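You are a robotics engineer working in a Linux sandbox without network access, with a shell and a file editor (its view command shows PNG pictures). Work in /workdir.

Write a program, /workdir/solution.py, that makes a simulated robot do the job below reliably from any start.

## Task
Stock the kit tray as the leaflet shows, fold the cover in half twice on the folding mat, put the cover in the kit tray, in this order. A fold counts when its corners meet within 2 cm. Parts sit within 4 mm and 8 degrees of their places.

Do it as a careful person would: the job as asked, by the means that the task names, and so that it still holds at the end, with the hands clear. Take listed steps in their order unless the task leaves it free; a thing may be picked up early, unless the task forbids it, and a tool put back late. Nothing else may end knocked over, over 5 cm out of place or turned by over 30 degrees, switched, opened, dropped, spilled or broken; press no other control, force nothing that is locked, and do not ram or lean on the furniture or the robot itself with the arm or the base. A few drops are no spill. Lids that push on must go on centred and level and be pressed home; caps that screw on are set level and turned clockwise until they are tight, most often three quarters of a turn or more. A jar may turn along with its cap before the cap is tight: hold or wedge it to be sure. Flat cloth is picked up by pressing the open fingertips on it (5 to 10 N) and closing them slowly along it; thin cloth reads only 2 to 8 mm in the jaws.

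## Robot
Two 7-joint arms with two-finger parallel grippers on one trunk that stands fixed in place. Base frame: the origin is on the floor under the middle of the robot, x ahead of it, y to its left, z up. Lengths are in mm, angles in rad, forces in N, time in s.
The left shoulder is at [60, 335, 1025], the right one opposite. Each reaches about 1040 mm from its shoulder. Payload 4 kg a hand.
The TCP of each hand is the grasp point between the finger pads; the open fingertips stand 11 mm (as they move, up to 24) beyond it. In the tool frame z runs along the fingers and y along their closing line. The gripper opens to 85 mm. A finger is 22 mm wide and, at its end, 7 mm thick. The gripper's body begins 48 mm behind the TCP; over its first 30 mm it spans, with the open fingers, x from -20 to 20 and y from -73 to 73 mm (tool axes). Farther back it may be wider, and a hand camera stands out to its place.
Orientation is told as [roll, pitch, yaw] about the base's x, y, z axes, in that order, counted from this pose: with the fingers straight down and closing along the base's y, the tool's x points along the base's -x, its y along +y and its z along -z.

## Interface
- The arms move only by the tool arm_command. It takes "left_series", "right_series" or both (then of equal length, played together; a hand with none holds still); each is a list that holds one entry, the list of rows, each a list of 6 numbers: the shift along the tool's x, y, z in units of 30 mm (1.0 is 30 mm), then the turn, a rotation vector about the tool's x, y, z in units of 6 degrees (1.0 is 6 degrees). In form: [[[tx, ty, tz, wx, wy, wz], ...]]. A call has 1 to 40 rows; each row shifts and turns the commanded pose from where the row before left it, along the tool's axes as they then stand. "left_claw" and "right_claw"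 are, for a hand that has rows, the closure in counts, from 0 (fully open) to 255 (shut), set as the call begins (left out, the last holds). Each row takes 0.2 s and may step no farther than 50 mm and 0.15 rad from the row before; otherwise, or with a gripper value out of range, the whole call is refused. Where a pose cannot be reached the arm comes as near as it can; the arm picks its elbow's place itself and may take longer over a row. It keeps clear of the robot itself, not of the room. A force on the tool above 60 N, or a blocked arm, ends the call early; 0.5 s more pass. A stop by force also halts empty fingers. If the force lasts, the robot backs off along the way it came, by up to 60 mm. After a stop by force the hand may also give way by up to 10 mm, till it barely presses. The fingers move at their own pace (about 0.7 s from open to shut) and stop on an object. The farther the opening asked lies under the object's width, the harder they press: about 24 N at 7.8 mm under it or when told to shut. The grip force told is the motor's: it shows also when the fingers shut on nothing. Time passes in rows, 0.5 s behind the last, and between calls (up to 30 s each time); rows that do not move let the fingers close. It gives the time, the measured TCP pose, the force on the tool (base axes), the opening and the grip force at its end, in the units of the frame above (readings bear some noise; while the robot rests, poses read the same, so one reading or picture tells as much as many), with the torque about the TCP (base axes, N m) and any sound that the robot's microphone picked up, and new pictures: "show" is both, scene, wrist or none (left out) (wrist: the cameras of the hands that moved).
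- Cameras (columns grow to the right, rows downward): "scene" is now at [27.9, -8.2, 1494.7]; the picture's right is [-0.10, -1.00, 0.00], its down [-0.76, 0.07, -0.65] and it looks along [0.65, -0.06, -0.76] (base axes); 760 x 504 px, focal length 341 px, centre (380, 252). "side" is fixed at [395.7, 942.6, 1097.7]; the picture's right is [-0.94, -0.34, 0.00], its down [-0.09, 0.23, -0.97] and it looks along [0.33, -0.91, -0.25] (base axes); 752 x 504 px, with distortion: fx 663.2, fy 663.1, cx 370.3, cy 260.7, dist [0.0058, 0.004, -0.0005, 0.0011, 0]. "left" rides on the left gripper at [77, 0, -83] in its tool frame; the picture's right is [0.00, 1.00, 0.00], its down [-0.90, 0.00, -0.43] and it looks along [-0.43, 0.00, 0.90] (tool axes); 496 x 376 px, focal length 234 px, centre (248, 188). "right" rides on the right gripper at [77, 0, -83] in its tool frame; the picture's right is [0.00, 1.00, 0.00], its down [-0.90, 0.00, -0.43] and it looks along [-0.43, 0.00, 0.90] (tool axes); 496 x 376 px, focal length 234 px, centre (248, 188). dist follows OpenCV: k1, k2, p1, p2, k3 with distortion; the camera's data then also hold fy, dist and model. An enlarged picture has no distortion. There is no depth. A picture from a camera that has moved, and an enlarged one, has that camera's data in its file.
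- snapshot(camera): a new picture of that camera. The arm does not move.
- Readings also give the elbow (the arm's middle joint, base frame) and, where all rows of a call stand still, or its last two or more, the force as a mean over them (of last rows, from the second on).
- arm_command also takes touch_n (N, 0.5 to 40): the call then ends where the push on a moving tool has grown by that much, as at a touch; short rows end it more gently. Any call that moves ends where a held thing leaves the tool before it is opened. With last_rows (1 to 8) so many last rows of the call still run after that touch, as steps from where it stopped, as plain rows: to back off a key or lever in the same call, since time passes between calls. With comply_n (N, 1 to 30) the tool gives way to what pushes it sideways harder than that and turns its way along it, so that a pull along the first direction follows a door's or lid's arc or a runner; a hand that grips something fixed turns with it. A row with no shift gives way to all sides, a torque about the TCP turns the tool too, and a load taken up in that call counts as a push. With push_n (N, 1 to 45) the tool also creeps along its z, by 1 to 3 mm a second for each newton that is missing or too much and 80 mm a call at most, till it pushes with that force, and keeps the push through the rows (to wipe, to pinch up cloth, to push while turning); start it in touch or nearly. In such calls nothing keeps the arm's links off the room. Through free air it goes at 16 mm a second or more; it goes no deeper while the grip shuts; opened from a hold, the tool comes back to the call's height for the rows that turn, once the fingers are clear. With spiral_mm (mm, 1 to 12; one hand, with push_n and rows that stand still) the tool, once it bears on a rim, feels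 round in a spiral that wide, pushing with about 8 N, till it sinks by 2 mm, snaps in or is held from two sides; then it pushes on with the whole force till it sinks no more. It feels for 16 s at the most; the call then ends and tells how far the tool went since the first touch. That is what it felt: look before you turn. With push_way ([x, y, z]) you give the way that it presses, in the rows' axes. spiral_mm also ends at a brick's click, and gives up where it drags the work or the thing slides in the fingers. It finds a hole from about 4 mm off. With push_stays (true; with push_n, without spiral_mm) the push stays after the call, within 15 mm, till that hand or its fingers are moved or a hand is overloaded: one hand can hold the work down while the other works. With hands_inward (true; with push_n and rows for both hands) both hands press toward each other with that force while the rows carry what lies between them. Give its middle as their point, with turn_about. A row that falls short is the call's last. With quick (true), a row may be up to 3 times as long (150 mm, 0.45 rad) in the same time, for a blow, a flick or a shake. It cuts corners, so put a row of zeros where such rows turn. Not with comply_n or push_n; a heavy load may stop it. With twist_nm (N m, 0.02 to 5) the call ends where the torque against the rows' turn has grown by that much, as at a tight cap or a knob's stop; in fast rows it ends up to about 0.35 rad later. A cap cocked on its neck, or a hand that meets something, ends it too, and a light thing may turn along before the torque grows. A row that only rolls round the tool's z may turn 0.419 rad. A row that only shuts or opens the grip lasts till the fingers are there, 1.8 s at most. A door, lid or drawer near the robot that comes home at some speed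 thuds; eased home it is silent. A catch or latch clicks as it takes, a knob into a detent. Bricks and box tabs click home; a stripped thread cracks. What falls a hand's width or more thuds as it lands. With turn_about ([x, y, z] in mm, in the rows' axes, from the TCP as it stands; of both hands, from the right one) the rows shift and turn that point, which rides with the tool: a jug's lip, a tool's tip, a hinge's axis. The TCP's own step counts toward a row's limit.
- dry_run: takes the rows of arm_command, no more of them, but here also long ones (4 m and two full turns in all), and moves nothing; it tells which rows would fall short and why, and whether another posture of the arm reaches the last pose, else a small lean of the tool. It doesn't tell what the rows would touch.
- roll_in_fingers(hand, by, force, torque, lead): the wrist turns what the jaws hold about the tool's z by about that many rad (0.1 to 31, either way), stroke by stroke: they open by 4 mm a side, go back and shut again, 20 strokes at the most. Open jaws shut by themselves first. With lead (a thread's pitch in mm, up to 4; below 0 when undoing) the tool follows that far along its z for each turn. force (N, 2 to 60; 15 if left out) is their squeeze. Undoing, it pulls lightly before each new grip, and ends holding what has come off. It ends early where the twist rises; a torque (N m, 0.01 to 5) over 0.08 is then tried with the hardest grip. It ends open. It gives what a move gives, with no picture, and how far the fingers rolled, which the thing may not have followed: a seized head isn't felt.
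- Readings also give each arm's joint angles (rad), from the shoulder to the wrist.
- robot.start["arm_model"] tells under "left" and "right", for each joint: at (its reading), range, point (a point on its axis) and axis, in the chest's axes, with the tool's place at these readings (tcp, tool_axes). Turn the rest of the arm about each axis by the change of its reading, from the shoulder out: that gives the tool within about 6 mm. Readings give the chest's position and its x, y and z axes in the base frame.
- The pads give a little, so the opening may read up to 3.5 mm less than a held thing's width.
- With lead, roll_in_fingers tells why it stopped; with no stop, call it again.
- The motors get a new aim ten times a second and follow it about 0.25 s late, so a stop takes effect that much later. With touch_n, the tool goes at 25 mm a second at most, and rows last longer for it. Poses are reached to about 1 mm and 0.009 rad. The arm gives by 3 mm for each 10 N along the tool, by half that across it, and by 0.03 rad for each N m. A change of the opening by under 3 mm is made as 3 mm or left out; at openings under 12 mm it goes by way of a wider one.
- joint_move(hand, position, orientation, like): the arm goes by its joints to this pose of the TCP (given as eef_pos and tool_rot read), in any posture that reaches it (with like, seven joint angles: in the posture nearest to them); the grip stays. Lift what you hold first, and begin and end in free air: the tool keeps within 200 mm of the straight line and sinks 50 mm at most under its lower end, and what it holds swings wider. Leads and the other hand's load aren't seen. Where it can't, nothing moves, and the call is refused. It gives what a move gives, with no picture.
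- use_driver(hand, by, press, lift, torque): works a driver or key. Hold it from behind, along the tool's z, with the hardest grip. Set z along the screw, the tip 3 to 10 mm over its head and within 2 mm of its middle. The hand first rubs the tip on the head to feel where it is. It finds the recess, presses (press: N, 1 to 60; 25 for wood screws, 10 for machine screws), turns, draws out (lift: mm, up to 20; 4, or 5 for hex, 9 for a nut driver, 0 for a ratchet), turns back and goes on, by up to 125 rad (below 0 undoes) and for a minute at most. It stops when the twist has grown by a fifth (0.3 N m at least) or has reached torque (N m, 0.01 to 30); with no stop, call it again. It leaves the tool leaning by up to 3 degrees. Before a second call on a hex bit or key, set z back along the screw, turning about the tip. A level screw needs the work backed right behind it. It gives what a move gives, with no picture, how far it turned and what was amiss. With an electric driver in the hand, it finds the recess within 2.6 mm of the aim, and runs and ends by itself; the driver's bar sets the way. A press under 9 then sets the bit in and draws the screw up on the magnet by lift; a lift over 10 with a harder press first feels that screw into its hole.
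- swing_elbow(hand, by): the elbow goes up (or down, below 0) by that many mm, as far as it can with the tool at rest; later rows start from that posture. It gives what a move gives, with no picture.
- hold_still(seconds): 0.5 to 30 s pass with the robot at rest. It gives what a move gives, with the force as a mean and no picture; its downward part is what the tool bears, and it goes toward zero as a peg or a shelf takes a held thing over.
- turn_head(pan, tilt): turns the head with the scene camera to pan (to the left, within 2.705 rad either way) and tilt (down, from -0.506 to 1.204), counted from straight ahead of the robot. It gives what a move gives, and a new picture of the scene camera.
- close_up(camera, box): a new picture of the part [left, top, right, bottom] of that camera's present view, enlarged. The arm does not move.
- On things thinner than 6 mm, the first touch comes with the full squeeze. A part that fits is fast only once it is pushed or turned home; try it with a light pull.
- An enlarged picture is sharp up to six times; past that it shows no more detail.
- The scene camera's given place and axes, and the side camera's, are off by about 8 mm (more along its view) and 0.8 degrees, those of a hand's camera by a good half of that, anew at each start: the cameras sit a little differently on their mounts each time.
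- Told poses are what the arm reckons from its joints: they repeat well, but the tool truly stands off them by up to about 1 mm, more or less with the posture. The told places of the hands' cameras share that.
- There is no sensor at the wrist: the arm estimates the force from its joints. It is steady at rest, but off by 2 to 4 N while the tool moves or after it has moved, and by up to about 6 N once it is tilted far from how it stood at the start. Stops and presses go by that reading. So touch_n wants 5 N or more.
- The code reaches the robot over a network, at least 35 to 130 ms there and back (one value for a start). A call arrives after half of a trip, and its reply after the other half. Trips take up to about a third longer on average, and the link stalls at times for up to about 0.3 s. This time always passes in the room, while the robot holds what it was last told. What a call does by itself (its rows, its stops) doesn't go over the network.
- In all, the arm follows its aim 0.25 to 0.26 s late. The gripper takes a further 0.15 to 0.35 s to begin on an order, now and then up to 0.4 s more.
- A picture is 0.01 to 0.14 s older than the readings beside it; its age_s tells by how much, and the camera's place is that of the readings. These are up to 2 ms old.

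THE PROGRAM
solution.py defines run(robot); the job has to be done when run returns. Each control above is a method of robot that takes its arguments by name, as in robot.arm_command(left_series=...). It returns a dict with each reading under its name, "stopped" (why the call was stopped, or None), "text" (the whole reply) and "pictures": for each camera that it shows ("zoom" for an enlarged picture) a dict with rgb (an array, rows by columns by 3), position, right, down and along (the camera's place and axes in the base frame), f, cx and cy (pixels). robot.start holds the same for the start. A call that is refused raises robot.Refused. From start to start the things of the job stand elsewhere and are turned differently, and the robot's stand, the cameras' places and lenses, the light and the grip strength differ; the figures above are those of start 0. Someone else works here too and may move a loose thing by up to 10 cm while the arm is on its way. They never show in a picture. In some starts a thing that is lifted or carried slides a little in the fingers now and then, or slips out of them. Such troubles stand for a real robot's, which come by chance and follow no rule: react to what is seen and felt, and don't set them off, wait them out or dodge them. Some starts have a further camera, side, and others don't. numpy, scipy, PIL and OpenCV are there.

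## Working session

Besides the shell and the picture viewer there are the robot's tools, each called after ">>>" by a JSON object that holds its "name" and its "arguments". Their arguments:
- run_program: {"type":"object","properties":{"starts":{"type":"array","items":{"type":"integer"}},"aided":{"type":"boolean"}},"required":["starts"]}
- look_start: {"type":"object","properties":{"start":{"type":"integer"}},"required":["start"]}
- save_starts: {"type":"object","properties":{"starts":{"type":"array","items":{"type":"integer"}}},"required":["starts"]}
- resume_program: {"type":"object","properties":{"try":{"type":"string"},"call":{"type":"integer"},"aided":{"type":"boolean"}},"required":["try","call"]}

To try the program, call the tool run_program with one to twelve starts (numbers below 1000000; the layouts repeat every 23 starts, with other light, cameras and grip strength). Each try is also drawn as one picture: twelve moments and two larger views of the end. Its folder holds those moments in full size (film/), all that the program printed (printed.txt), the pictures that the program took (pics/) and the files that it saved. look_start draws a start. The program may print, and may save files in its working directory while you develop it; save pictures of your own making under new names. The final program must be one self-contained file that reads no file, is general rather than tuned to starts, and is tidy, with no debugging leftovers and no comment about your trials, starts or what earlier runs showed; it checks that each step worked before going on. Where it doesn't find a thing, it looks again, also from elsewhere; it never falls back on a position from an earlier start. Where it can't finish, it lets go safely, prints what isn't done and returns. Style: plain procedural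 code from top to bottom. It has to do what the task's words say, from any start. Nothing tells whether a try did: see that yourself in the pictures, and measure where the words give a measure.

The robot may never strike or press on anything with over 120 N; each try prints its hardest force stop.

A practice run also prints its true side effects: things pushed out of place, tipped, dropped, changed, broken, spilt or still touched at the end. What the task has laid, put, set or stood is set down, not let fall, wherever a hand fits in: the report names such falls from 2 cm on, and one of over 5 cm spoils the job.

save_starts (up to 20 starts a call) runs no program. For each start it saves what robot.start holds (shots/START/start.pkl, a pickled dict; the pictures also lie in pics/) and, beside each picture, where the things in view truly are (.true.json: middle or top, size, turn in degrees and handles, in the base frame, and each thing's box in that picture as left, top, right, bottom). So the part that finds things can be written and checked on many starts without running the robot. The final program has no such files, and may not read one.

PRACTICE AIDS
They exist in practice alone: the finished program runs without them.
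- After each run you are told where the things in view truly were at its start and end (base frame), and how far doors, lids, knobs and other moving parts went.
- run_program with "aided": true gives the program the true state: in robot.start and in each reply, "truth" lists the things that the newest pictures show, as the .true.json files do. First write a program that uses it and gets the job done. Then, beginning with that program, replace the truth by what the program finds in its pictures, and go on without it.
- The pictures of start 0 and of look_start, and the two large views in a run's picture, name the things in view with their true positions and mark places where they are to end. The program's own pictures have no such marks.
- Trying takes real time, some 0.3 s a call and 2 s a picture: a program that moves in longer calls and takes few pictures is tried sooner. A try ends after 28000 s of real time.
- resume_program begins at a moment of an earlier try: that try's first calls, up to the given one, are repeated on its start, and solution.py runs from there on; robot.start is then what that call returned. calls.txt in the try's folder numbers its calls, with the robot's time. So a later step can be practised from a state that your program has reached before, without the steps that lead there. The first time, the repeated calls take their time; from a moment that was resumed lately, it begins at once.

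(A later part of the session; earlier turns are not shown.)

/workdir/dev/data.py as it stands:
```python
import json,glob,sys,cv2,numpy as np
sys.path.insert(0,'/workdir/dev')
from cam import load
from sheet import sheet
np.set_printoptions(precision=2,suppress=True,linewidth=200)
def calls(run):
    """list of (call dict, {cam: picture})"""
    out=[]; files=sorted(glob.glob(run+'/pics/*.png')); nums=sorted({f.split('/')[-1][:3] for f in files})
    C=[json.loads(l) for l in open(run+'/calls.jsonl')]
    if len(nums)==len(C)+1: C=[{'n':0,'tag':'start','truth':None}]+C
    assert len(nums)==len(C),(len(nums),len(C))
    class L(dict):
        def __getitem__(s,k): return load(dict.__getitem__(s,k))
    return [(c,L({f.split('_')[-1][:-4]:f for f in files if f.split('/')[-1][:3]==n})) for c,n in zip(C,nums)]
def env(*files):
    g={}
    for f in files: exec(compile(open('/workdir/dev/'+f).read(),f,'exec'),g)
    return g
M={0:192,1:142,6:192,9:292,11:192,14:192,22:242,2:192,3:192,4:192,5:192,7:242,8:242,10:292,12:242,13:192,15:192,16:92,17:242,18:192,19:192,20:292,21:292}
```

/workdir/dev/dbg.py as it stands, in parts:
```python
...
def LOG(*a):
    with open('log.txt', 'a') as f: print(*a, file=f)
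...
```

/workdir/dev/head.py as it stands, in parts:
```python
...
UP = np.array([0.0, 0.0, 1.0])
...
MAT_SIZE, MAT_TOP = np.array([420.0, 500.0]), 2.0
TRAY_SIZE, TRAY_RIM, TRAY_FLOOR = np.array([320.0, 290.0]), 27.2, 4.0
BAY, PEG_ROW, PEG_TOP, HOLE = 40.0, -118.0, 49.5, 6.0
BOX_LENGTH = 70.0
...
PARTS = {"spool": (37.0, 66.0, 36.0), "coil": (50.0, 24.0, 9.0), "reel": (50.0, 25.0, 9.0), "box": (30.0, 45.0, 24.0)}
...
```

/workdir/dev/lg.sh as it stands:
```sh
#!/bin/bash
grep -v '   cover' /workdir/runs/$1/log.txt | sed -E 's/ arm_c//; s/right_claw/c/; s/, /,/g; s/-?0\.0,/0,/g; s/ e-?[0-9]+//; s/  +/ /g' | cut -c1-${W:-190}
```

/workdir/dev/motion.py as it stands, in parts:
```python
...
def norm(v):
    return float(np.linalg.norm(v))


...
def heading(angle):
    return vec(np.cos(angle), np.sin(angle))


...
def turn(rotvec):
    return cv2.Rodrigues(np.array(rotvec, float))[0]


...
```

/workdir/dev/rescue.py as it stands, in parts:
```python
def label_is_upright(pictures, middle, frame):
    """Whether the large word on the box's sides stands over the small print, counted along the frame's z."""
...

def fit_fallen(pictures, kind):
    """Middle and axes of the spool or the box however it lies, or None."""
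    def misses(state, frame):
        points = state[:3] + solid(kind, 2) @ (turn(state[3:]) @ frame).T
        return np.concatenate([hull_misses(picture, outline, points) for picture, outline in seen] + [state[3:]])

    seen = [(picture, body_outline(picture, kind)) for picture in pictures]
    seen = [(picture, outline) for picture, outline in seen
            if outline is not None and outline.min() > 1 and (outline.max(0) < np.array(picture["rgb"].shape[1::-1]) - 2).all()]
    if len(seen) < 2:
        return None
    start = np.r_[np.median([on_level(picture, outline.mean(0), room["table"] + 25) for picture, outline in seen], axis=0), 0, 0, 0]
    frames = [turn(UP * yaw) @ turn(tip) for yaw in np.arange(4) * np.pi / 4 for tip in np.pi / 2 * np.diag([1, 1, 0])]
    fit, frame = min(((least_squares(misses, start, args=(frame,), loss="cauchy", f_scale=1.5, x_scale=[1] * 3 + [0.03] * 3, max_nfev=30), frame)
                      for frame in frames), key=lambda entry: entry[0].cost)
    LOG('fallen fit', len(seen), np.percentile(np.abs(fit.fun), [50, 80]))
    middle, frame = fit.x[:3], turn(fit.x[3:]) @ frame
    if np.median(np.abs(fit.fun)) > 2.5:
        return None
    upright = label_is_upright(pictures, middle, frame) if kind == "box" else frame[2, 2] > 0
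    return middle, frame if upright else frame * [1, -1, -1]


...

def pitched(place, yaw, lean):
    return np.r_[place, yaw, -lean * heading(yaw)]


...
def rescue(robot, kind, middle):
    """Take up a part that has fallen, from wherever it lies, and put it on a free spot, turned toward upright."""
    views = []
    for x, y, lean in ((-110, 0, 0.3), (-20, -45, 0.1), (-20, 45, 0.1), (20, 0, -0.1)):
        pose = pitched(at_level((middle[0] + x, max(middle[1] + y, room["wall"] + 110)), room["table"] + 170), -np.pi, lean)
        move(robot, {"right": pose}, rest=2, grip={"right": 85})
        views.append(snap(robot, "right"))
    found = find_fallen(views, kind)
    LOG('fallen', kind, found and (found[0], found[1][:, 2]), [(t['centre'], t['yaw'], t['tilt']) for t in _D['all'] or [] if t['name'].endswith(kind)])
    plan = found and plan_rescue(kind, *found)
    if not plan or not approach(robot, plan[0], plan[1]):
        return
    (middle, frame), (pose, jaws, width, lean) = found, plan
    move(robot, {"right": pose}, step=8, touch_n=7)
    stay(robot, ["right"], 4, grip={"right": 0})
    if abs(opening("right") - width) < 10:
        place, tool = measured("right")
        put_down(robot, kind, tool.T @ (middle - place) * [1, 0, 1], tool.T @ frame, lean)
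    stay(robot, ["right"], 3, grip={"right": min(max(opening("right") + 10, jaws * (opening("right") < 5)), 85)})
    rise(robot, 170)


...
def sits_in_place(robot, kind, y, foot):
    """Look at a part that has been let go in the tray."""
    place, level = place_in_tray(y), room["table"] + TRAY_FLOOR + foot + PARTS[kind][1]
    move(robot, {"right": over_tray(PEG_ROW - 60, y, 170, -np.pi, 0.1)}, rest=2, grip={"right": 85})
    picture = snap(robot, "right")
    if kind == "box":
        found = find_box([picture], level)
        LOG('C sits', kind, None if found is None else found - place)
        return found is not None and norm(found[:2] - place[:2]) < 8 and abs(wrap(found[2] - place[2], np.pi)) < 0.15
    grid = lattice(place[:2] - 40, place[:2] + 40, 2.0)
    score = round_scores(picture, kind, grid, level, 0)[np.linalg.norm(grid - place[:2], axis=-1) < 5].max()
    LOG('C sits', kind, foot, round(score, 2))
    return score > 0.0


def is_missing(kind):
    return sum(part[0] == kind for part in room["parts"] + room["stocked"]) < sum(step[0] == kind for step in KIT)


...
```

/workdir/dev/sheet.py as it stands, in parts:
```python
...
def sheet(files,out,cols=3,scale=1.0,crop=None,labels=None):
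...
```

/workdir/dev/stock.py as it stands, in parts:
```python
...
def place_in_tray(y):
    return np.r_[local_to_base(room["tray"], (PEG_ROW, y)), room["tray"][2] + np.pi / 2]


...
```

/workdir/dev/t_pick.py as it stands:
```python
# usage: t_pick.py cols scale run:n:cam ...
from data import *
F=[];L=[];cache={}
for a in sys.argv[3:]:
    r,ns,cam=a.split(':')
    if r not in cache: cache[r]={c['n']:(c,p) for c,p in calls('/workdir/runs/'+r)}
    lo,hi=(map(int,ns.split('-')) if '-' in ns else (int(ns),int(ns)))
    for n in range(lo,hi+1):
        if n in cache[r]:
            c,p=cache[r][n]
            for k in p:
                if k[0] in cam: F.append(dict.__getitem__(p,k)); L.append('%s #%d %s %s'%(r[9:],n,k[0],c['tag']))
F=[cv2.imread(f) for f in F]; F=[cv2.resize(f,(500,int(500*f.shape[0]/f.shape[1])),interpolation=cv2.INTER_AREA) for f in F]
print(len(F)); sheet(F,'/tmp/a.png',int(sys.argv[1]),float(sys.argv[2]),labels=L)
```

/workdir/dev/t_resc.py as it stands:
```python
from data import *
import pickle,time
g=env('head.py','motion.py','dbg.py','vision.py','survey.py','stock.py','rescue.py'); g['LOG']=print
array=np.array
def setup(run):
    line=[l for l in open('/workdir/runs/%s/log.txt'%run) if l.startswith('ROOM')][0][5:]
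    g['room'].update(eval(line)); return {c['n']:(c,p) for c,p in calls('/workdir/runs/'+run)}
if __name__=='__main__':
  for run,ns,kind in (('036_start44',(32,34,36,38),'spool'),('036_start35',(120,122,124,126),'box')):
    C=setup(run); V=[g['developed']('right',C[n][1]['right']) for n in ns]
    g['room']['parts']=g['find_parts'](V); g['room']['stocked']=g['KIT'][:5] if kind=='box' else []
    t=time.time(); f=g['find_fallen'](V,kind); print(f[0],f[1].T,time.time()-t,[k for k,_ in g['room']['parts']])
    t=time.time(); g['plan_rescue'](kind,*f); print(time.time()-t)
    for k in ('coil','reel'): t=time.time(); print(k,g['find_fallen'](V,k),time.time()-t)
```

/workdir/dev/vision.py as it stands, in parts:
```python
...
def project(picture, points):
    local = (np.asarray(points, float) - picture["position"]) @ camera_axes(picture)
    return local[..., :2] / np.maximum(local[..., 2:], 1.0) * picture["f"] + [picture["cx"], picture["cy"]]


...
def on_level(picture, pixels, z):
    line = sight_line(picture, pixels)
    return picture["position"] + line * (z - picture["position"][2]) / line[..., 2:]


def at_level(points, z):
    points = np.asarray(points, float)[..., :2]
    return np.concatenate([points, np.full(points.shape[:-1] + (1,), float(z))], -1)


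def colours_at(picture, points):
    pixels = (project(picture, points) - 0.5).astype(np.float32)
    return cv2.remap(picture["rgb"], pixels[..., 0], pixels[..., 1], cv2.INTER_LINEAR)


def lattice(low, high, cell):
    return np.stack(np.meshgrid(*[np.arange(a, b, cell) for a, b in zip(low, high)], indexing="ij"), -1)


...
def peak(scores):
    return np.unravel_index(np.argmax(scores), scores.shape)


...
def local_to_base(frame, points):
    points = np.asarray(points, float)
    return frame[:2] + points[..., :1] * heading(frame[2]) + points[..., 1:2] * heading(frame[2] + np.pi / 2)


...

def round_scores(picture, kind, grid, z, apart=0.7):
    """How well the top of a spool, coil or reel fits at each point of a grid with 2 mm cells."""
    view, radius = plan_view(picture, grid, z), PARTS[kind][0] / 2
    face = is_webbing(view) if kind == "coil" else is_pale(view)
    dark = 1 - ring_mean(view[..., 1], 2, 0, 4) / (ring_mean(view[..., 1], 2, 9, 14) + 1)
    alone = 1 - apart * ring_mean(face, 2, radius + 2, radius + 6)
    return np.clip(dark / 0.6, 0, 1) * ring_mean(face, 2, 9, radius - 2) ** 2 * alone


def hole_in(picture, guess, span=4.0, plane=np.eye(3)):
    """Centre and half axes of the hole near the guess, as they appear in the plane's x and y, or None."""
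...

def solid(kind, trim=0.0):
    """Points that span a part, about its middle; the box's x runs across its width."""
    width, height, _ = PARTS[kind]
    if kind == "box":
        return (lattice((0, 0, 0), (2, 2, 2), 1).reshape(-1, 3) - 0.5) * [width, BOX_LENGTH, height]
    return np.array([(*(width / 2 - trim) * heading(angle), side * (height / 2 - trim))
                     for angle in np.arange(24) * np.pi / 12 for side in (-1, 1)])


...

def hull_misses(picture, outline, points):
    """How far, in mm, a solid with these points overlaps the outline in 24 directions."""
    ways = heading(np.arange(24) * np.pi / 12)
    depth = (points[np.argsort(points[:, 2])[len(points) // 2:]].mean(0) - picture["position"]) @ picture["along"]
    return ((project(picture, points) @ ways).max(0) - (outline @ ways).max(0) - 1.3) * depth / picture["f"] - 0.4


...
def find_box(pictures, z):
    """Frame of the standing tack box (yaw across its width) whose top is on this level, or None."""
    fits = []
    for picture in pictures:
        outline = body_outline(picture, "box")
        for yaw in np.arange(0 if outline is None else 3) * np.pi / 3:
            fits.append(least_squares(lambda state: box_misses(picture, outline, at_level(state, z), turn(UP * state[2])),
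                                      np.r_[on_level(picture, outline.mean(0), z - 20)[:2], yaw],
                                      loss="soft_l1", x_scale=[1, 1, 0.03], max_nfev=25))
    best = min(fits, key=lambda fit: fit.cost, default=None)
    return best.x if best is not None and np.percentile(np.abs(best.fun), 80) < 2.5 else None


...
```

>>> {"name": "run_program", "arguments": {"starts": [48,49,50,53,55,56,57,62], "aided": true}}

```text
start 48: the program ran to its end; ended at 596 s after 483 calls; force stops 0; side effects: none; picture: runs/045_start48/film.png
truly, at the start (base frame, mm): thread spool middle [536.0, -335.0, 773.0], turned -91.0 degrees; webbing coil middle [626.0, -126.0, 752.0], turned -74.0 degrees; piping reel middle [550.0, -145.0, 752.0], turned -75.0 degrees; webbing coil middle [544.0, -426.0, 752.0], turned 173.0 degrees; piping reel middle [554.0, -262.0, 752.0], turned -90.0 degrees; tack box middle [650.0, -558.0, 762.0], turned -150.0 degrees; cover middle [687.0, 155.0, 764.0], its own corners [[780.0, 174.0, 743.0], [723.0, 51.0, 743.0], [677.0, 105.0, 811.0], [646.0, 234.0, 743.0]], 25% lying open; kit tray top [818.0, -348.0, 744.0], turned -90.0 degrees; kit tray middle [778.0, -348.0, 765.0], turned -90.0 degrees
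truly, at the end (base frame, mm): thread spool middle [658.0, -236.0, 777.0], turned 129.0 degrees; webbing coil middle [680.0, -268.0, 783.0], turned -138.0 degrees; piping reel middle [550.0, -145.0, 752.0], turned -75.0 degrees; webbing coil middle [657.0, -310.0, 756.0], turned 160.0 degrees; piping reel middle [553.0, -263.0, 752.0], turned -90.0 degrees; tack box middle [650.0, -558.0, 762.0], turned -150.0 degrees; cover middle [687.0, 155.0, 764.0], its own corners [[780.0, 174.0, 743.0], [723.0, 51.0, 743.0], [677.0, 105.0, 811.0], [646.0, 234.0, 743.0]], 25% lying open; folding mat top [718.0, 192.0, 742.0], turned -90.0 degrees; kit tray top [816.0, -347.0, 744.0], turned -90.0 degrees; kit tray middle [776.0, -346.0, 765.0], turned -90.0 degrees
not done the coil could not be put into the tray

start 49: the program ran to its end; ended at 343 s after 259 calls; force stops 0; side effects: none; picture: runs/045_start49/film.png
truly, at the start (base frame, mm): thread spool middle [541.0, -358.0, 773.0], turned -116.0 degrees; webbing coil middle [523.0, -107.0, 752.0], turned -27.0 degrees; piping reel middle [715.0, -144.0, 752.0], turned 146.0 degrees; webbing coil middle [568.0, -454.0, 752.0], turned -96.0 degrees; piping reel middle [541.0, -241.0, 752.0], turned -134.0 degrees; tack box middle [635.0, -614.0, 762.0], turned 100.0 degrees; cover middle [712.0, 245.0, 764.0], its own corners [[803.0, 256.0, 743.0], [725.0, 140.0, 743.0], [714.0, 213.0, 799.0], [670.0, 354.0, 743.0]], 24% lying open; folding mat top [718.0, 192.0, 742.0], turned -90.0 degrees; kit tray top [818.0, -348.0, 744.0], turned -90.0 degrees
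truly, at the end (base frame, mm): thread spool middle [661.0, -240.0, 777.0], turned -58.0 degrees; webbing coil middle [556.0, -354.0, 765.0], turned -99.0 degrees; piping reel middle [715.0, -144.0, 752.0], turned 146.0 degrees; webbing coil middle [581.0, -385.0, 765.0], turned -99.0 degrees; piping reel middle [541.0, -241.0, 752.0], turned -134.0 degrees; tack box middle [635.0, -614.0, 762.0], turned 100.0 degrees; cover middle [712.0, 245.0, 764.0], its own corners [[803.0, 256.0, 743.0], [725.0, 140.0, 743.0], [714.0, 213.0, 799.0], [670.0, 354.0, 743.0]], 24% lying open; kit tray top [818.0, -348.0, 744.0], turned -90.0 degrees; kit tray middle [778.0, -348.0, 765.0], turned -90.0 degrees
not done the coil could not be put into the tray

start 50: the program ran to its end; ended at 517 s after 366 calls; force stops 0; side effects: none; picture: runs/045_start50/film.png
truly, at the start (base frame, mm): thread spool middle [567.0, -376.0, 773.0], turned -73.0 degrees; webbing coil middle [543.0, -77.0, 753.0], turned -52.0 degrees; piping reel middle [667.0, -143.0, 752.0], turned -61.0 degrees; webbing coil middle [544.0, -477.0, 752.0], turned 25.0 degrees; piping reel middle [557.0, -186.0, 752.0], turned -105.0 degrees; tack box middle [597.0, -603.0, 762.0], turned -168.0 degrees; cover middle [674.0, 211.0, 766.0], its own corners [[754.0, 263.0, 743.0], [749.0, 127.0, 743.0], [750.0, 202.0, 787.0], [582.0, 270.0, 743.0]], 24% lying open; folding mat top [718.0, 192.0, 742.0], turned -90.0 degrees; kit tray top [818.0, -348.0, 744.0], turned -90.0 degrees; kit tray middle [778.0, -348.0, 765.0], turned -90.0 degrees
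truly, at the end (base frame, mm): thread spool middle [659.0, -237.0, 777.0], turned 76.0 degrees; webbing coil middle [567.0, -306.0, 765.0], turned 0.0 degrees; piping reel middle [667.0, -143.0, 752.0], turned -61.0 degrees; webbing coil middle [591.0, -335.0, 766.0], turned 0.0 degrees; piping reel middle [557.0, -186.0, 752.0], turned -105.0 degrees; tack box middle [597.0, -603.0, 762.0], turned -168.0 degrees; cover middle [674.0, 211.0, 766.0], its own corners [[754.0, 263.0, 743.0], [749.0, 127.0, 743.0], [750.0, 202.0, 787.0], [582.0, 270.0, 743.0]], 24% lying open; kit tray top [817.0, -347.0, 744.0], turned -90.0 degrees; kit tray middle [777.0, -347.0, 765.0], turned -90.0 degrees
not done the coil could not be put into the tray

start 53: the program ran to its end; ended at 781 s after 541 calls; force stops 0; side effects: none; picture: runs/045_start53/film.png
truly, at the start (base frame, mm): thread spool middle [624.0, -535.0, 773.0], turned 140.0 degrees; webbing coil middle [547.0, -82.0, 752.0], turned 168.0 degrees; piping reel middle [730.0, -52.0, 752.0], turned 36.0 degrees; webbing coil middle [549.0, -569.0, 752.0], turned 12.0 degrees; piping reel middle [559.0, -190.0, 752.0], turned 18.0 degrees; tack box middle [526.0, -433.0, 762.0], turned -82.0 degrees; cover middle [698.0, 254.0, 765.0], its own corners [[785.0, 289.0, 743.0], [751.0, 159.0, 743.0], [726.0, 219.0, 788.0], [634.0, 323.0, 743.0]], 21% lying open; folding mat top [718.0, 242.0, 742.0], turned -90.0 degrees; kit tray top [818.0, -298.0, 744.0], turned -90.0 degrees; kit tray middle [778.0, -298.0, 765.0], turned -90.0 degrees
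truly, at the end (base frame, mm): thread spool middle [644.0, -207.0, 777.0], turned 168.0 degrees; webbing coil middle [636.0, -99.0, 752.0], turned 169.0 degrees; piping reel middle [730.0, -52.0, 752.0], turned 36.0 degrees; webbing coil middle [541.0, -303.0, 752.0], turned -161.0 degrees; piping reel middle [559.0, -190.0, 752.0], turned 18.0 degrees; tack box middle [526.0, -433.0, 762.0], turned -82.0 degrees; cover middle [698.0, 254.0, 765.0], its own corners [[785.0, 289.0, 743.0], [751.0, 159.0, 743.0], [726.0, 219.0, 788.0], [634.0, 323.0, 743.0]], 21% lying open; kit tray top [805.0, -309.0, 744.0], turned -88.0 degrees; kit tray middle [765.0, -310.0, 765.0], turned -88.0 degrees
not done the coil could not be put into the tray

start 55: the program ran to its end; ended at 720 s after 540 calls; force stops 0; side effects: none; picture: runs/045_start55/film.png
truly, at the start (base frame, mm): thread spool middle [617.0, -517.0, 773.0], turned -146.0 degrees; webbing coil middle [641.0, -26.0, 752.0], turned 90.0 degrees; piping reel middle [550.0, -13.0, 752.0], turned -76.0 degrees; webbing coil middle [538.0, -298.0, 752.0], turned 94.0 degrees; piping reel middle [573.0, -184.0, 752.0], turned -177.0 degrees; tack box middle [629.0, -442.0, 762.0], turned -70.0 degrees; cover middle [704.0, 271.0, 765.0], its own corners [[793.0, 312.0, 743.0], [772.0, 178.0, 743.0], [733.0, 254.0, 792.0], [623.0, 354.0, 743.0]], 23% lying open; kit tray top [818.0, -248.0, 744.0], turned -90.0 degrees; kit tray middle [778.0, -248.0, 765.0], turned -90.0 degrees
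truly, at the end (base frame, mm): thread spool middle [654.0, -151.0, 777.0], turned 149.0 degrees; webbing coil middle [657.0, -224.0, 756.0], turned 40.0 degrees; piping reel middle [550.0, -13.0, 752.0], turned -76.0 degrees; webbing coil middle [657.0, -41.0, 752.0], turned 140.0 degrees; piping reel middle [573.0, -184.0, 752.0], turned -177.0 degrees; tack box middle [629.0, -442.0, 762.0], turned -70.0 degrees; cover middle [704.0, 271.0, 765.0], its own corners [[793.0, 312.0, 743.0], [772.0, 178.0, 743.0], [733.0, 254.0, 792.0], [623.0, 354.0, 743.0]], 23% lying open; folding mat top [718.0, 292.0, 742.0], turned -90.0 degrees; kit tray top [815.0, -255.0, 744.0], turned -88.0 degrees; kit tray middle [775.0, -257.0, 765.0], turned -88.0 degrees
not done the coil could not be put into the tray

start 56: the program ran to its end; ended at 735 s after 549 calls; force stops 0; side effects: none; picture: runs/045_start56/film.png
truly, at the start (base frame, mm): thread spool middle [640.0, -40.0, 773.0], turned -153.0 degrees; webbing coil middle [567.0, -219.0, 752.0], turned -69.0 degrees; piping reel middle [531.0, -4.0, 752.0], turned -89.0 degrees; webbing coil middle [559.0, -327.0, 752.0], turned 69.0 degrees; piping reel middle [531.0, -484.0, 752.0], turned -146.0 degrees; tack box middle [620.0, -443.0, 762.0], turned -69.0 degrees; cover middle [696.0, 282.0, 765.0], its own corners [[769.0, 327.0, 743.0], [753.0, 194.0, 743.0], [736.0, 264.0, 766.0], [624.0, 362.0, 743.0]], 19% lying open; folding mat top [718.0, 292.0, 742.0], turned -90.0 degrees; kit tray top [818.0, -248.0, 744.0], turned -90.0 degrees; kit tray middle [778.0, -248.0, 765.0], turned -90.0 degrees
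truly, at the end (base frame, mm): thread spool middle [657.0, -142.0, 777.0], turned -4.0 degrees; webbing coil middle [550.0, -224.0, 752.0], turned -85.0 degrees; piping reel middle [531.0, -4.0, 752.0], turned -89.0 degrees; webbing coil middle [552.0, -110.0, 752.0], turned 55.0 degrees; piping reel middle [531.0, -484.0, 752.0], turned -146.0 degrees; tack box middle [620.0, -443.0, 762.0], turned -69.0 degrees; cover middle [696.0, 282.0, 765.0], its own corners [[769.0, 327.0, 743.0], [753.0, 194.0, 743.0], [736.0, 264.0, 766.0], [624.0, 362.0, 743.0]], 19% lying open; folding mat top [718.0, 292.0, 742.0], turned -90.0 degrees; kit tray top [817.0, -250.0, 744.0], turned -89.0 degrees; kit tray middle [777.0, -250.0, 765.0], turned -89.0 degrees
not done the coil could not be put into the tray

start 57: the program ran to its end; ended at 621 s after 463 calls; force stops 0; side effects: none; picture: runs/045_start57/film.png
truly, at the start (base frame, mm): thread spool middle [510.0, -126.0, 773.0], turned -164.0 degrees; webbing coil middle [669.0, -123.0, 752.0], turned 0.0 degrees; piping reel middle [588.0, -147.0, 752.0], turned -96.0 degrees; webbing coil middle [564.0, -449.0, 752.0], turned 155.0 degrees; piping reel middle [559.0, -267.0, 752.0], turned -110.0 degrees; tack box middle [578.0, -564.0, 762.0], turned -10.0 degrees; cover middle [675.0, 274.0, 764.0], its own corners [[758.0, 306.0, 743.0], [704.0, 183.0, 743.0], [708.0, 241.0, 784.0], [574.0, 354.0, 743.0]], 23% lying open; folding mat top [718.0, 192.0, 742.0], turned -90.0 degrees; kit tray top [818.0, -348.0, 744.0], turned -90.0 degrees; kit tray middle [778.0, -348.0, 765.0], turned -90.0 degrees
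truly, at the end (base frame, mm): thread spool middle [662.0, -239.0, 777.0], turned -166.0 degrees; webbing coil middle [551.0, -388.0, 752.0], turned -29.0 degrees; piping reel middle [587.0, -144.0, 752.0], turned -97.0 degrees; webbing coil middle [669.0, -361.0, 769.0], turned 155.0 degrees; piping reel middle [559.0, -267.0, 752.0], turned -110.0 degrees; tack box middle [578.0, -564.0, 762.0], turned -10.0 degrees; cover middle [675.0, 274.0, 764.0], its own corners [[758.0, 306.0, 743.0], [704.0, 183.0, 743.0], [708.0, 241.0, 784.0], [574.0, 354.0, 743.0]], 23% lying open; folding mat top [718.0, 192.0, 742.0], turned -90.0 degrees; kit tray top [819.0, -348.0, 744.0], turned -90.0 degrees; kit tray middle [779.0, -348.0, 765.0], turned -90.0 degrees
not done the coil could not be put into the tray

start 62: the program ran to its end; ended at 600 s after 458 calls; force stops 0; side effects: none; picture: runs/045_start62/film.png
truly, at the start (base frame, mm): thread spool middle [566.0, -448.0, 773.0], turned 49.0 degrees; webbing coil middle [543.0, -212.0, 752.0], turned -106.0 degrees; piping reel middle [752.0, -212.0, 752.0], turned 132.0 degrees; webbing coil middle [565.0, -528.0, 752.0], turned 67.0 degrees; piping reel middle [558.0, -320.0, 752.0], turned 136.0 degrees; tack box middle [570.0, -678.0, 762.0], turned -79.0 degrees; cover middle [656.0, 75.0, 763.0], its own corners [[756.0, 109.0, 744.0], [692.0, -17.0, 743.0], [668.0, 51.0, 795.0], [538.0, 203.0, 743.0]], 29% lying open; kit tray top [818.0, -448.0, 744.0], turned -90.0 degrees
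truly, at the end (base frame, mm): thread spool middle [663.0, -336.0, 777.0], turned -69.0 degrees; webbing coil middle [551.0, -455.0, 752.0], turned -110.0 degrees; piping reel middle [752.0, -212.0, 752.0], turned 132.0 degrees; webbing coil middle [606.0, -452.0, 765.0], turned 89.0 degrees; piping reel middle [558.0, -320.0, 752.0], turned 136.0 degrees; tack box middle [570.0, -678.0, 762.0], turned -79.0 degrees; cover middle [656.0, 75.0, 763.0], its own corners [[756.0, 109.0, 744.0], [692.0, -17.0, 743.0], [668.0, 51.0, 795.0], [538.0, 203.0, 743.0]], 29% lying open; folding mat top [718.0, 92.0, 742.0], turned -90.0 degrees; kit tray top [819.0, -447.0, 744.0], turned -91.0 degrees; kit tray middle [779.0, -446.0, 765.0], turned -91.0 degrees
not done the coil could not be put into the tray
```

```bash
cd /workdir; for s in 48 49 53 56; do echo "--- $s"; grep -h "^C \|^==\|^fallen \(sp\|co\|re\|bo\)\|^rescue" runs/045_start$s/log.txt | sed -E 's/np.float64|array//g; s/  +/ /g; s/([0-9]\.[0-9][0-9])[0-9]+/\1/g' | cut -c1-190 | head -16; done
```

```text
--- 48
== spool 108.0 0.0 0
C DROP ('spool', 0)
fallen spool (([ 573.81, -207.51, 765.12]), ([ 0.84, -0.24, 0.5 ])) [([577.0, -209.0, 758.0], 70.0, 90)]
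rescue plan ((12.63), (([ 595.43, -213.65, 785.59, -3.42, -0.29, 0.08]), 46.0, 37.0, (0.75))) 3.98
== spool 108.0 0.0 1
C sits spool 0.0 0.78
== coil 36.0 0.0 0
C sits coil 0.0 0.0
== coil 36.0 0.0 1
C DROP ('coil', 1)
fallen coil None [([664.0, -275.0, 791.0], -40.0, 79), ([660.0, -312.0, 756.0], 168.0, 0)]
fallen coil (([ 670.17, -306.53, 777.77]), ([0., 0., 1.])) [([664.0, -275.0, 791.0], -40.0, 79), ([660.0, -312.0, 756.0], 168.0, 0)]
rescue plan ((-0.27), (([ 670.17, -306.53, 796.96, -2.36, -0. , -0. ]), 68.0, 50.0, (0.0))) 7.19
fallen coil (([ 659.87, -306.5 , 753.77]), ([0., 0., 1.])) [([683.0, -273.0, 787.0], -131.0, 67), ([660.0, -312.0, 756.0], 169.0, 0)]
rescue plan ((1.97), (([ 656.49, -308.45, 766.37, -2.62, 0.26, 0.15]), 59.0, 50.0, (0.3))) 4.35
== coil 36.0 0.0 2
--- 49
== spool 108.0 0.0 0
C DROP ('spool', 0)
fallen spool (([ 666.82, -288.98, 782.2 ]), ([ 0.65, -0.12, 0.75])) [([674.0, -291.0, 774.0], -92.0, 67)]
rescue plan ((6.65), (([ 684.5 , -292.34, 797.35, -3.33, -0. , 0. ]), 55.0, 37.0, (0.71))) 4.03
== spool 108.0 0.0 1
C sits spool 0.0 0.71
== coil 36.0 0.0 0
C DROP ('coil', 1)
== coil 36.0 0.0 1
C sits coil 0.0 0.0
fallen coil (([ 657.9 , -317.25, 752.55]), ([0., 0., 1.])) [([660.0, -312.0, 756.0], -32.0, 0), ([581.0, -385.0, 765.0], -100.0, 90)]
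rescue plan ((-0.99), (([ 657.9 , -317.25, 765.75, -2.62, -0. , -0. ]), 68.0, 50.0, (0.0))) 5.00
== coil 36.0 0.0 2
== coil 36.0 0.0 3
== coil 36.0 0.0 4
== coil 36.0 0.0 5
--- 53
== spool 108.0 0.0 0
C DROP ('spool', 0)
fallen spool (([ 651.38, -232.57, 770.88]), ([-0.57, -0.78, 0.25])) [([651.0, -234.0, 772.0], 158.0, 71)]
rescue plan ((24.62), (([ 659.27, -221.64, 791.35, -2.2 , -0.18, -0.24]), 55.0, 37.0, (-0.04))) 5.49
fallen spool (([ 554.2 , -308.04, 757.21]), ([ 0.5 , -0.87, 0.02])) [([554.0, -309.0, 758.0], -149.0, 90)]
rescue plan ((3.57), (([ 548.05, -297.37, 766.02, -4.19, 0.47, -0.82]), 55.0, 37.0, (-0.63))) 6.74
== spool 108.0 0.0 1
C sits spool 0.0 0.84
== coil 36.0 0.0 0
C DROP ('coil', 1)
fallen coil (([ 653.64, -231.02, 765.57]), ([0., 0., 1.])) [([648.0, -234.0, 768.0], 162.0, 32), ([549.0, -569.0, 752.0], 12.0, 0)]
rescue plan ((49.69), (([ 657.37, -237.47, 782.46, -4.19, -0.3 , 0.52]), 68.0, 50.0, (-0.6))) -0.48
== coil 36.0 0.0 1
C sits coil 0.0 0.0
fallen coil None [([661.0, -261.0, 756.0], -178.0, 0), ([549.0, -569.0, 752.0], 12.0, 0)]
fallen coil None [([661.0, -261.0, 756.0], -178.0, 0), ([549.0, -569.0, 752.0], 12.0, 0)]
--- 56
== spool 108.0 0.0 0
C DROP ('spool', 0)
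fallen spool (([668.36, -2.26, 757.47]), ([-0.14, -0.99, 0. ])) [([669.0, -2.0, 758.0], -9.0, 90)]
rescue plan ((2.56), (([666.58, -14.46, 766.28, -1.72, 0.14, 0.94]), 55.0, 37.0, (-0.61))) 8.82
== spool 108.0 0.0 1
C sits spool 0.0 0.98
== coil 36.0 0.0 0
C sits coil 0.0 0.0
fallen coil (([ 660.16, -208.05, 751.74]), ([0., 0., 1.])) [([567.0, -219.0, 752.0], -69.0, 0), ([660.0, -211.0, 756.0], 64.0, 0)]
rescue plan ((-0.65), (([ 656.79, -210. , 764.35, -2.62, 0.26, 0.15]), 68.0, 50.0, (0.3))) 4.35
== coil 36.0 0.0 1
C sits coil 0.0 0.0
fallen coil (([ 660.68, -207.74, 751.74]), ([0., 0., 1.])) [([567.0, -219.0, 752.0], -69.0, 0), ([661.0, -211.0, 756.0], 61.0, 0)]
rescue plan ((0.11), (([ 657.3 , -209.69, 764.35, -2.62, 0.26, 0.15]), 68.0, 50.0, (0.3))) 4.32
== coil 36.0 0.0 2
== coil 36.0 0.0 3
```

```bash
cd /workdir; for s in 48 49 62 57; do grep -B3 "^C sits coil\|^fallen coil" runs/045_start$s/log.txt | grep -o "^#[0-9]*" | head -4 | tr '\n' ' '; echo; done; python - <<'E'
import json
for s in (48,49,62,57):
    C=[json.loads(l) for l in open('/workdir/runs/045_start%d/calls.jsonl'%s)]
    print(s,[(c['n'],c['cams'][0][0]) for c in C if (c['tag'] or '').startswith('coil')][:40])
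E
```

```text
#100 #101 #142 #179 
#123 #124 #140 #142 
#172 #173 #189 #191 
#77 #78 #94 #96 
48 [(84, 'r'), (86, 'r'), (88, 'r'), (91, 'r'), (92, 'z'), (94, 'r'), (95, 'z'), (96, 'r'), (102, 'r'), (106, 'r'), (108, 'r'), (110, 'r'), (112, 'r'), (114, 'r'), (116, 'r'), (118, 'r'), (121, 'r'), (122, 'z'), (129, 'r'), (131, 'r'), (133, 'r'), (135, 'r'), (137, 'r'), (139, 'r'), (141, 'r'), (143, 'r'), (145, 'r'), (147, 'r'), (149, 'r'), (151, 'r'), (153, 'r'), (155, 'r'), (157, 'r'), (159, 'r'), (166, 'r'), (168, 'r'), (170, 'r'), (172, 'r'), (174, 'r'), (176, 'r')]
49 [(84, 'r'), (86, 'r'), (88, 'r'), (91, 'r'), (92, 'z'), (99, 'r'), (101, 'r'), (103, 'r'), (105, 'r'), (107, 'r'), (109, 'r'), (111, 'r'), (114, 'r'), (115, 'z'), (117, 'r'), (118, 'z'), (119, 'r'), (125, 'r'), (129, 'r'), (131, 'r'), (133, 'r'), (135, 'r'), (137, 'r'), (139, 'r'), (141, 'r'), (143, 'r'), (151, 'r'), (153, 'r'), (155, 'r'), (157, 'r'), (161, 'r'), (163, 'r'), (165, 'r'), (167, 'r'), (171, 'r'), (173, 'r'), (175, 'r'), (177, 'r'), (181, 'r'), (183, 'r')]
62 [(133, 'r'), (135, 'r'), (137, 'r'), (140, 'r'), (141, 'z'), (148, 'r'), (150, 'r'), (152, 'r'), (154, 'r'), (156, 'r'), (158, 'r'), (160, 'r'), (163, 'r'), (164, 'z'), (166, 'r'), (167, 'z'), (168, 'r'), (174, 'r'), (178, 'r'), (180, 'r'), (182, 'r'), (184, 'r'), (186, 'r'), (188, 'r'), (190, 'r'), (192, 'r'), (201, 'r'), (203, 'r'), (205, 'r'), (207, 'r'), (209, 'r'), (211, 'r'), (213, 'r'), (217, 'r'), (219, 'r'), (221, 'r'), (223, 'r'), (225, 'r'), (227, 'r'), (229, 'r')]
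57 [(61, 'r'), (63, 'r'), (65, 'r'), (68, 'r'), (69, 'z'), (71, 'r'), (72, 'z'), (73, 'r'), (79, 'r'), (83, 'r'), (85, 'r'), (87, 'r'), (89, 'r'), (91, 'r'), (93, 'r'), (95, 'r'), (97, 'r'), (106, 'r'), (108, 'r'), (110, 'r'), (112, 'r'), (114, 'r'), (116, 'r'), (118, 'r'), (121, 'r'), (122, 'z'), (129, 'r'), (131, 'r'), (133, 'r'), (135, 'r'), (137, 'r'), (139, 'r'), (141, 'r'), (144, 'r'), (145, 'z'), (147, 'r'), (148, 'z'), (149, 'r'), (155, 'r'), (159, 'r')]
```

```bash
cd /workdir/dev; python t_pick.py 3 0.9 045_start48:102:r 045_start48:137:r 045_start48:141:r 045_start49:101:r 045_start62:150:r 045_start62:154:r
```

```text
6
```

View /tmp/a.png

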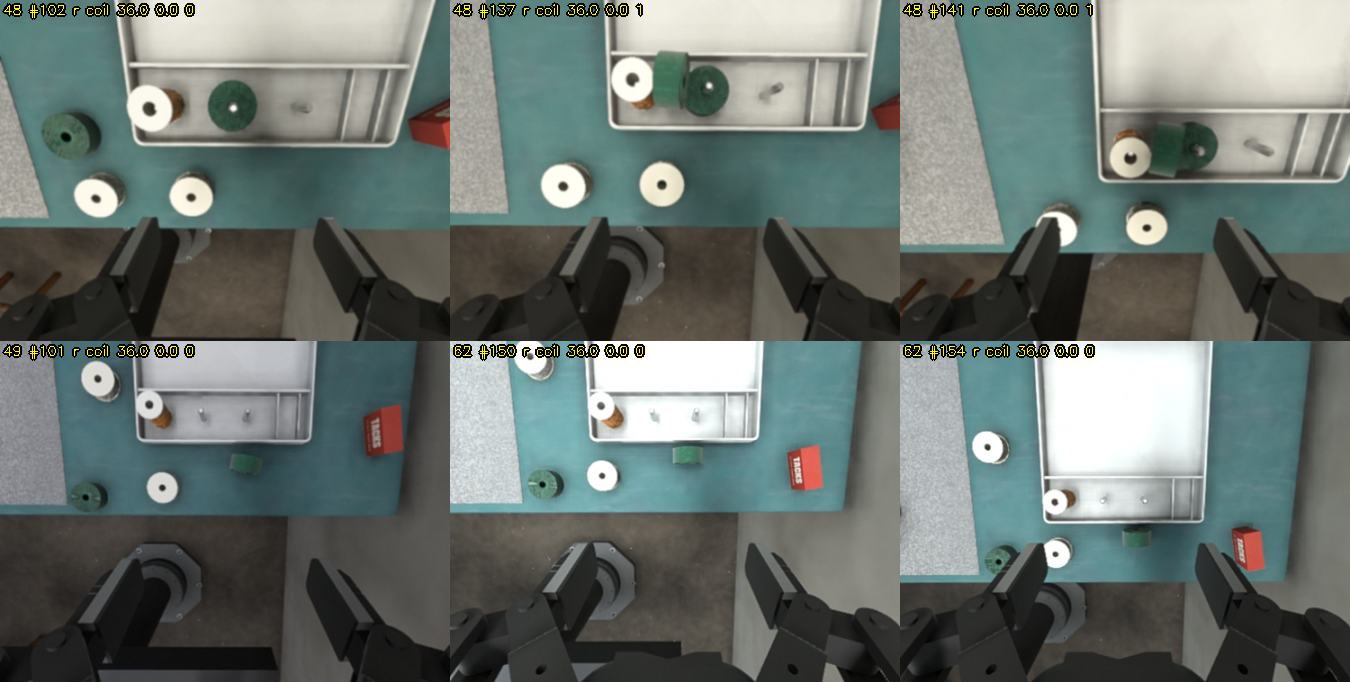

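```bash
cd /workdir; python - <<'E'
s=open('dev/vision.py').read()
old=s[s.index('def solid'):s.index('def hull_misses')]
new='''def solid(kind, trim=(0, 0)):
    """Points that span a part, about its middle; the box's x runs across its width."""
    width, height, _ = PARTS[kind]
    if kind == "box":
        return (lattice((0, 0, 0), (2, 2, 2), 1).reshape(-1, 3) - 0.5) * [width, BOX_LENGTH, height]
    return np.array([(*(width / 2 - trim[0]) * heading(angle), side * (height / 2 - trim[1]))
                     for angle in np.arange(24) * np.pi / 12 for side in (-1, 1)])


def body_outline(picture, colour, hidden=()):
    """The convex outline, in pixels, of the largest patch of this colour outside the hidden solids, or None."""
    mask = np.uint8(colour(cv2.blur(picture["rgb"], (2, 2))))
    for points in hidden:
        cv2.fillConvexPoly(mask, cv2.convexHull(np.int32(project(picture, points).clip(-9999, 9999))), 0)
    mask = cv2.morphologyEx(mask, cv2.MORPH_OPEN, np.ones((3, 3), np.uint8))
    count, labels, stats, _ = cv2.connectedComponentsWithStats(cv2.dilate(mask, np.ones((5, 5), np.uint8)))
    if count < 2 or stats[1:, 4].max() < 200:
        return None
    rows, columns = np.nonzero((labels == 1 + np.argmax(stats[1:, 4])) & (mask > 0))
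    return cv2.convexHull(np.int32(np.column_stack([columns, rows])))[:, 0] * 1.0


'''
s=s.replace(old,new).replace('body_outline(picture, "box")','body_outline(picture, is_red)')
s=s.replace('''def round_scores(picture, kind, grid, z, apart=0.7):''','''def round_scores(picture, kind, grid, z, apart=0.7):''')
open('dev/vision.py','w').write(s)
s=open('dev/stock.py').read().replace('body_outline(picture, "box")','body_outline(picture, is_red)'); open('dev/stock.py','w').write(s)
s=open('dev/rescue.py').read()
old=s[s.index('def fit_fallen'):s.index('def pitched')]
new='''def known_parts():
    """Kind and middle of each part that is known to stand on the table or in the tray."""
    return ([(kind, at_level(frame, room["table"] + PARTS[kind][1] / 2)) for kind, frame in room["parts"]]
            + [(kind, at_level(place_in_tray(y), room["table"] + TRAY_FLOOR + foot + PARTS[kind][1] / 2)) for kind, y, foot in room["stocked"]])


def block(frame, size, height):
    corners = local_to_base(frame, (lattice((0, 0), (2, 2), 1).reshape(-1, 2) - 0.5) * size)
    return np.r_[at_level(corners, room["table"]), at_level(corners, room["table"] + height)]


def fit_fallen(pictures, kind, near):
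    """Middle and axes of a part, however it lies, from its outlines in the pictures, or None."""
    def misses(state, frame):
        points = state[:3] + solid(kind, THREAD if kind == "spool" else (0, 0)) @ (turn(state[3:]) @ frame).T
        return np.concatenate([hull_misses(picture, outline, points) for picture, outline in seen] + [state[3:]])

    hidden = [middle + solid(name, (-2, -1)) for name, middle in known_parts() if name != "box"] * (kind in ("coil", "reel"))
    hidden += [block(room["mat"], MAT_SIZE + 8, 40)] * (kind != "box") + [block(room["tray"], TRAY_SIZE + 6, TRAY_RIM + 1)] * (kind == "reel")
    window, colour = block(*near, 60), dict(spool=is_thread, coil=is_webbing, reel=is_pale, box=is_red)[kind]
    seen = [(picture, body_outline(masked(picture, window), colour, hidden)) for picture in pictures]
    seen = [(picture, outline) for picture, outline in seen
            if outline is not None and outline.min() > 1 and (outline.max(0) < np.array(picture["rgb"].shape[1::-1]) - 2).all()]
    if len(seen) < 2:
        return None
    start = np.r_[np.median([on_level(picture, outline.mean(0), room["table"] + 25) for picture, outline in seen], axis=0), 0, 0, 0]
    frames = [turn(UP * yaw) @ turn(tip) for yaw in np.arange(4) * np.pi / 4 for tip in np.pi / 2 * np.diag([1, 1, 0])]
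    fit, frame = min(((least_squares(misses, start, args=(frame,), loss="cauchy", f_scale=1.5, x_scale=[1] * 3 + [0.03] * 3, max_nfev=30), frame)
                      for frame in frames), key=lambda entry: entry[0].cost)
    LOG('fallen fit', len(seen), np.percentile(np.abs(fit.fun), [50, 80]))
    middle, frame = fit.x[:3], turn(fit.x[3:]) @ frame
    if np.median(np.abs(fit.fun)) > 2.5 or not 0 < middle[2] - room["table"] < 90:
        return None
    upright = label_is_upright(pictures, middle, frame) if kind == "box" else frame[2, 2] > 0
    return middle, frame if upright else frame * [1, -1, -1]


def masked(picture, points):
    """The picture with everything but the solid that these points span blacked out."""
    hull = cv2.convexHull(np.int32(project(picture, points).clip(-9999, 9999)))
    return dict(picture, rgb=picture["rgb"] * cv2.fillConvexPoly(np.zeros(picture["rgb"].shape[:2], np.uint8), hull, 1)[..., None])


def find_stray_reel(pictures):
    """Middle and axes of a reel in the tray, which only its hole tells from the pale floor, or None."""
    grid, levels = lattice(room["tray"][:2] - 190, room["tray"][:2] + 190, 2.0), room["table"] + np.arange(26, 80, 4)
    scores = np.array([np.sort([round_scores(picture, "reel", grid, level, 0) for picture in pictures], axis=0)[:-1].sum(0) for level in levels])
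    tops = [middle + UP * PARTS[kind][1] / 2 for kind, middle in known_parts()]
    while scores.max() > 0.7:
        level, row, column = peak(scores)
        top = at_level(grid[row, column], levels[level])
        holes = [hole_in(picture, top) for picture in pictures if all(norm(project(picture, top) - project(picture, other)) > 12 for other in tops)]
        LOG('stray', top, round(scores.max(), 2), [hole and np.round(hole[1:], 1).tolist() for hole in holes])
        if sum(hole is not None and abs(hole[1] - HOLE) + abs(hole[2] - HOLE) < 1.6 for hole in holes) > 1:
            return top - UP * PARTS["reel"][1] / 2, np.eye(3)
        scores[:, np.linalg.norm(grid - top[:2], axis=-1) < 12] = 0
    return None


def find_fallen(pictures, kind, near=None):
    """A part that is not among the known ones, looked for around the place, or on all the table about the tray."""
    window = (np.r_[near[:2], 0], 110) if near is not None else (np.r_[room["tray"][:2] - (70, 10), 0], (430, 580))
    return fit_fallen(pictures, kind, window) or (find_stray_reel(pictures) if kind == "reel" else None)


THREAD = (2, 2)
'''
s=s.replace(old,new+'\n\n').replace('found = find_fallen(views, kind)','found = find_fallen(views, kind, middle)')
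old=s[s.index('    grid = lattice(place[:2] - 40'):s.index('def is_missing')]
new='''    ring = at_level(place[:2] + (PARTS[kind][0] / 2 - 6) * heading(np.arange(36) * np.pi / 18).T, level)
    hole = hole_in(picture, at_level(place, level))
    LOG('C sits', kind, foot, (is_webbing if kind == "coil" else is_pale)(colours_at(picture, ring[None])).mean(), hole and (hole[0][:2] - place[:2], np.array(hole[1:])))
    return (is_webbing if kind == "coil" else is_pale)(colours_at(picture, ring[None])).mean() > 0.6


'''
s=s.replace(old,new)
open('dev/rescue.py','w').write(s)
E
cat > dev/t_resc2.py <<'E'
from t_resc import *
import re
g['LOG']=lambda *a:None
def sets(run):
    C=setup(run); L=open('/workdir/runs/%s/log.txt'%run).read().split('\n'); out=[]
    for i,l in enumerate(L):
        m=re.match(r'fallen (spool|coil|reel|box) ',l)
        if m:
            n=max(int(x.split()[0][1:]) for x in L[:i] if x.startswith('#'))+1
            if all(k in C for k in range(n-14,n+1,2)): out.append((m.group(1),n))
    return C,out
if __name__=='__main__':
  D=[]
  for run in sorted(glob.glob('/workdir/runs/045*')):
    run=run.split('/')[-1]; C,S=sets(run)
    for kind,n in S:
        if kind!='spool': continue
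        V=[g['developed']('right',C[k][1]['right']) for k in range(n-6,n+1,2)]
        t=[t for k in range(n-6,n+1,2) for t in C[k][0]['truth'] if t['name'].endswith(kind)][-1]
        D.append((dict(g['room']),V,t))
  for th in ((2,2),(1,3),(2,4),(1,5),(2,6),(3,5),(0,4)):
    g['THREAD']=th; o=[]
    for room,V,t in D:
        g['room'].update(room,parts=[],stocked=[]); f=g['find_fallen'](V,'spool',np.array(t['centre']))
        o.append('-' if f is None else '%.0f/%+.0f'%(np.linalg.norm(f[0]-t['centre']),np.degrees(np.arccos(abs(f[1][2,2])))-min(t['tilt'],180-t['tilt'])))
    print(th,*o)
E
cd dev; python t_resc2.py
```

```text
(2, 2) 9/-30 11/-25 4/-0 2/-2 2/+5 1/-1 1/+5 1/-2 4/+7 1/-1 1/-0
(1, 3) 10/-33 11/-28 4/+3 2/-3 2/+5 1/-1 1/+4 1/-3 4/+7 1/-1 1/-1
(2, 4) 5/-3 11/-24 3/+2 4/-4 3/+3 4/-2 3/+3 4/-3 3/+3 3/-2 4/-2
(1, 5) 6/-9 12/-26 3/-1 4/-5 3/-1 4/-6 3/-1 4/-3 3/-3 4/-5 4/-7
(2, 6) 9/-4 9/-14 4/+2 6/-2 5/-0 5/-6 4/+2 6/-4 4/+2 5/-4 6/-3
(3, 5) 8/-1 10/-13 4/+3 7/-6 5/+1 5/-3 5/+3 7/-1 4/+4 6/-0 6/-1
(0, 4) 10/-35 11/-31 4/-12 2/-6 7/-24 1/-5 1/-1 2/-8 3/+1 1/-5 1/-5
```

```bash
cd /workdir/dev; sed -i 's/^THREAD = (2, 2)/THREAD = (1.5, 3)/' rescue.py; cat > t_resc3.py <<'E'
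from t_resc2 import *
F=[];Ls=[]
def show(run,ns,kind,stocked,near=True):
    C=setup(run); V=[g['developed']('right',C[k][1]['right']) for k in ns]
    g['room']['stocked']=g['KIT'][:stocked]
    T={}
    for k in ns:
        for t in C[k][0]['truth']:
            if 'tilt' in t and 'tray' not in t['name']: T[tuple(t['centre'])]=t
    tray=g['room']['tray']
    g['room']['parts']=[(t['name'].split()[-1],np.r_[t['centre'][:2],0]) for t in T.values() if t['tilt']<5 and g['outside'](tray,g['TRAY_SIZE'],np.array(t['centre']))>0]
    t=max((t for t in T.values() if t['name'].endswith(kind)),key=lambda t:t['tilt'])
    out=[]; bo=g['body_outline']
    def spy(p,*a):
        o=bo(p,*a); out.append(o); return o
    g['body_outline']=spy; f=g['find_fallen'](V,kind,np.array(t['centre']) if near else None); g['body_outline']=bo
    print(run,kind,t['centre'],t['tilt'],f and (f[0],f[1][:,2]))
    for v,o in zip(V,out):
        im=np.ascontiguousarray(np.uint8(v['rgb'].clip(0,255))[...,::-1]); c=g['project'](v,np.array(t['centre'])).astype(int)
        if o is not None: cv2.polylines(im,[np.int32(o)],True,(255,0,255),1)
        im=cv2.getRectSubPix(im,(110,110),tuple(map(float,c))); F.append(cv2.resize(im,(165,165))); Ls.append('')
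if __name__=='__main__':
  for run in ('045_start48','045_start49'):
    C,S=sets(run); n=S[0][1]; show(run,range(n-6,n+1,2),'spool',0)
  show('045_start48',(129,131,133,135),'coil',2,False); show('045_start48',(137,139,141,143),'coil',2)
  show('045_start49',(99,101,103,105),'coil',1,False); show('045_start62',(148,150,152,154),'coil',1,False)
  sheet(F,'/tmp/a.png',8,1.0,labels=Ls)
E
python t_resc3.py
```

```text
045_start48 spool [577.0, -209.0, 758.0] 90 (array([ 576.22, -208.68,  759.7 ]), array([ 0.94, -0.34,  0.01]))Traceback (most recent call last):
  File "/workdir/dev/t_resc3.py", line 24, in <module>
    C,S=sets(run); n=S[0][1]; show(run,range(n-6,n+1,2),'spool',0)
                              ~~~~^^^^^^^^^^^^^^^^^^^^^^^^^^^^^^^^
  File "/workdir/dev/t_resc3.py", line 16, in show
    g['body_outline']=spy; f=g['find_fallen'](V,kind,np.array(t['centre']) if near else None); g['body_outline']=bo
                             ~~~~~~~~~~~~~~~~^^^^^^^^^^^^^^^^^^^^^^^^^^^^^^^^^^^^^^^^^^^^^^^^
  File "rescue.py", line 78, in find_fallen
    return fit_fallen(pictures, kind, window) or (find_stray_reel(pictures) if kind == "reel" else None)
           ~~~~~~~~~~^^^^^^^^^^^^^^^^^^^^^^^^
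  File "rescue.py", line 33, in fit_fallen
    hidden = [middle + solid(name, (-2, -1)) for name, middle in known_parts() if name != "box"] * (kind in ("coil", "reel"))
                                                                 ~~~~~~~~~~~^^
  File "rescue.py", line 18, in known_parts
    return ([(kind, at_level(frame, room["table"] + PARTS[kind][1] / 2)) for kind, frame in room["parts"]]
                                                    ~~~~~^^^^^^
KeyError: 'leaflet'
```

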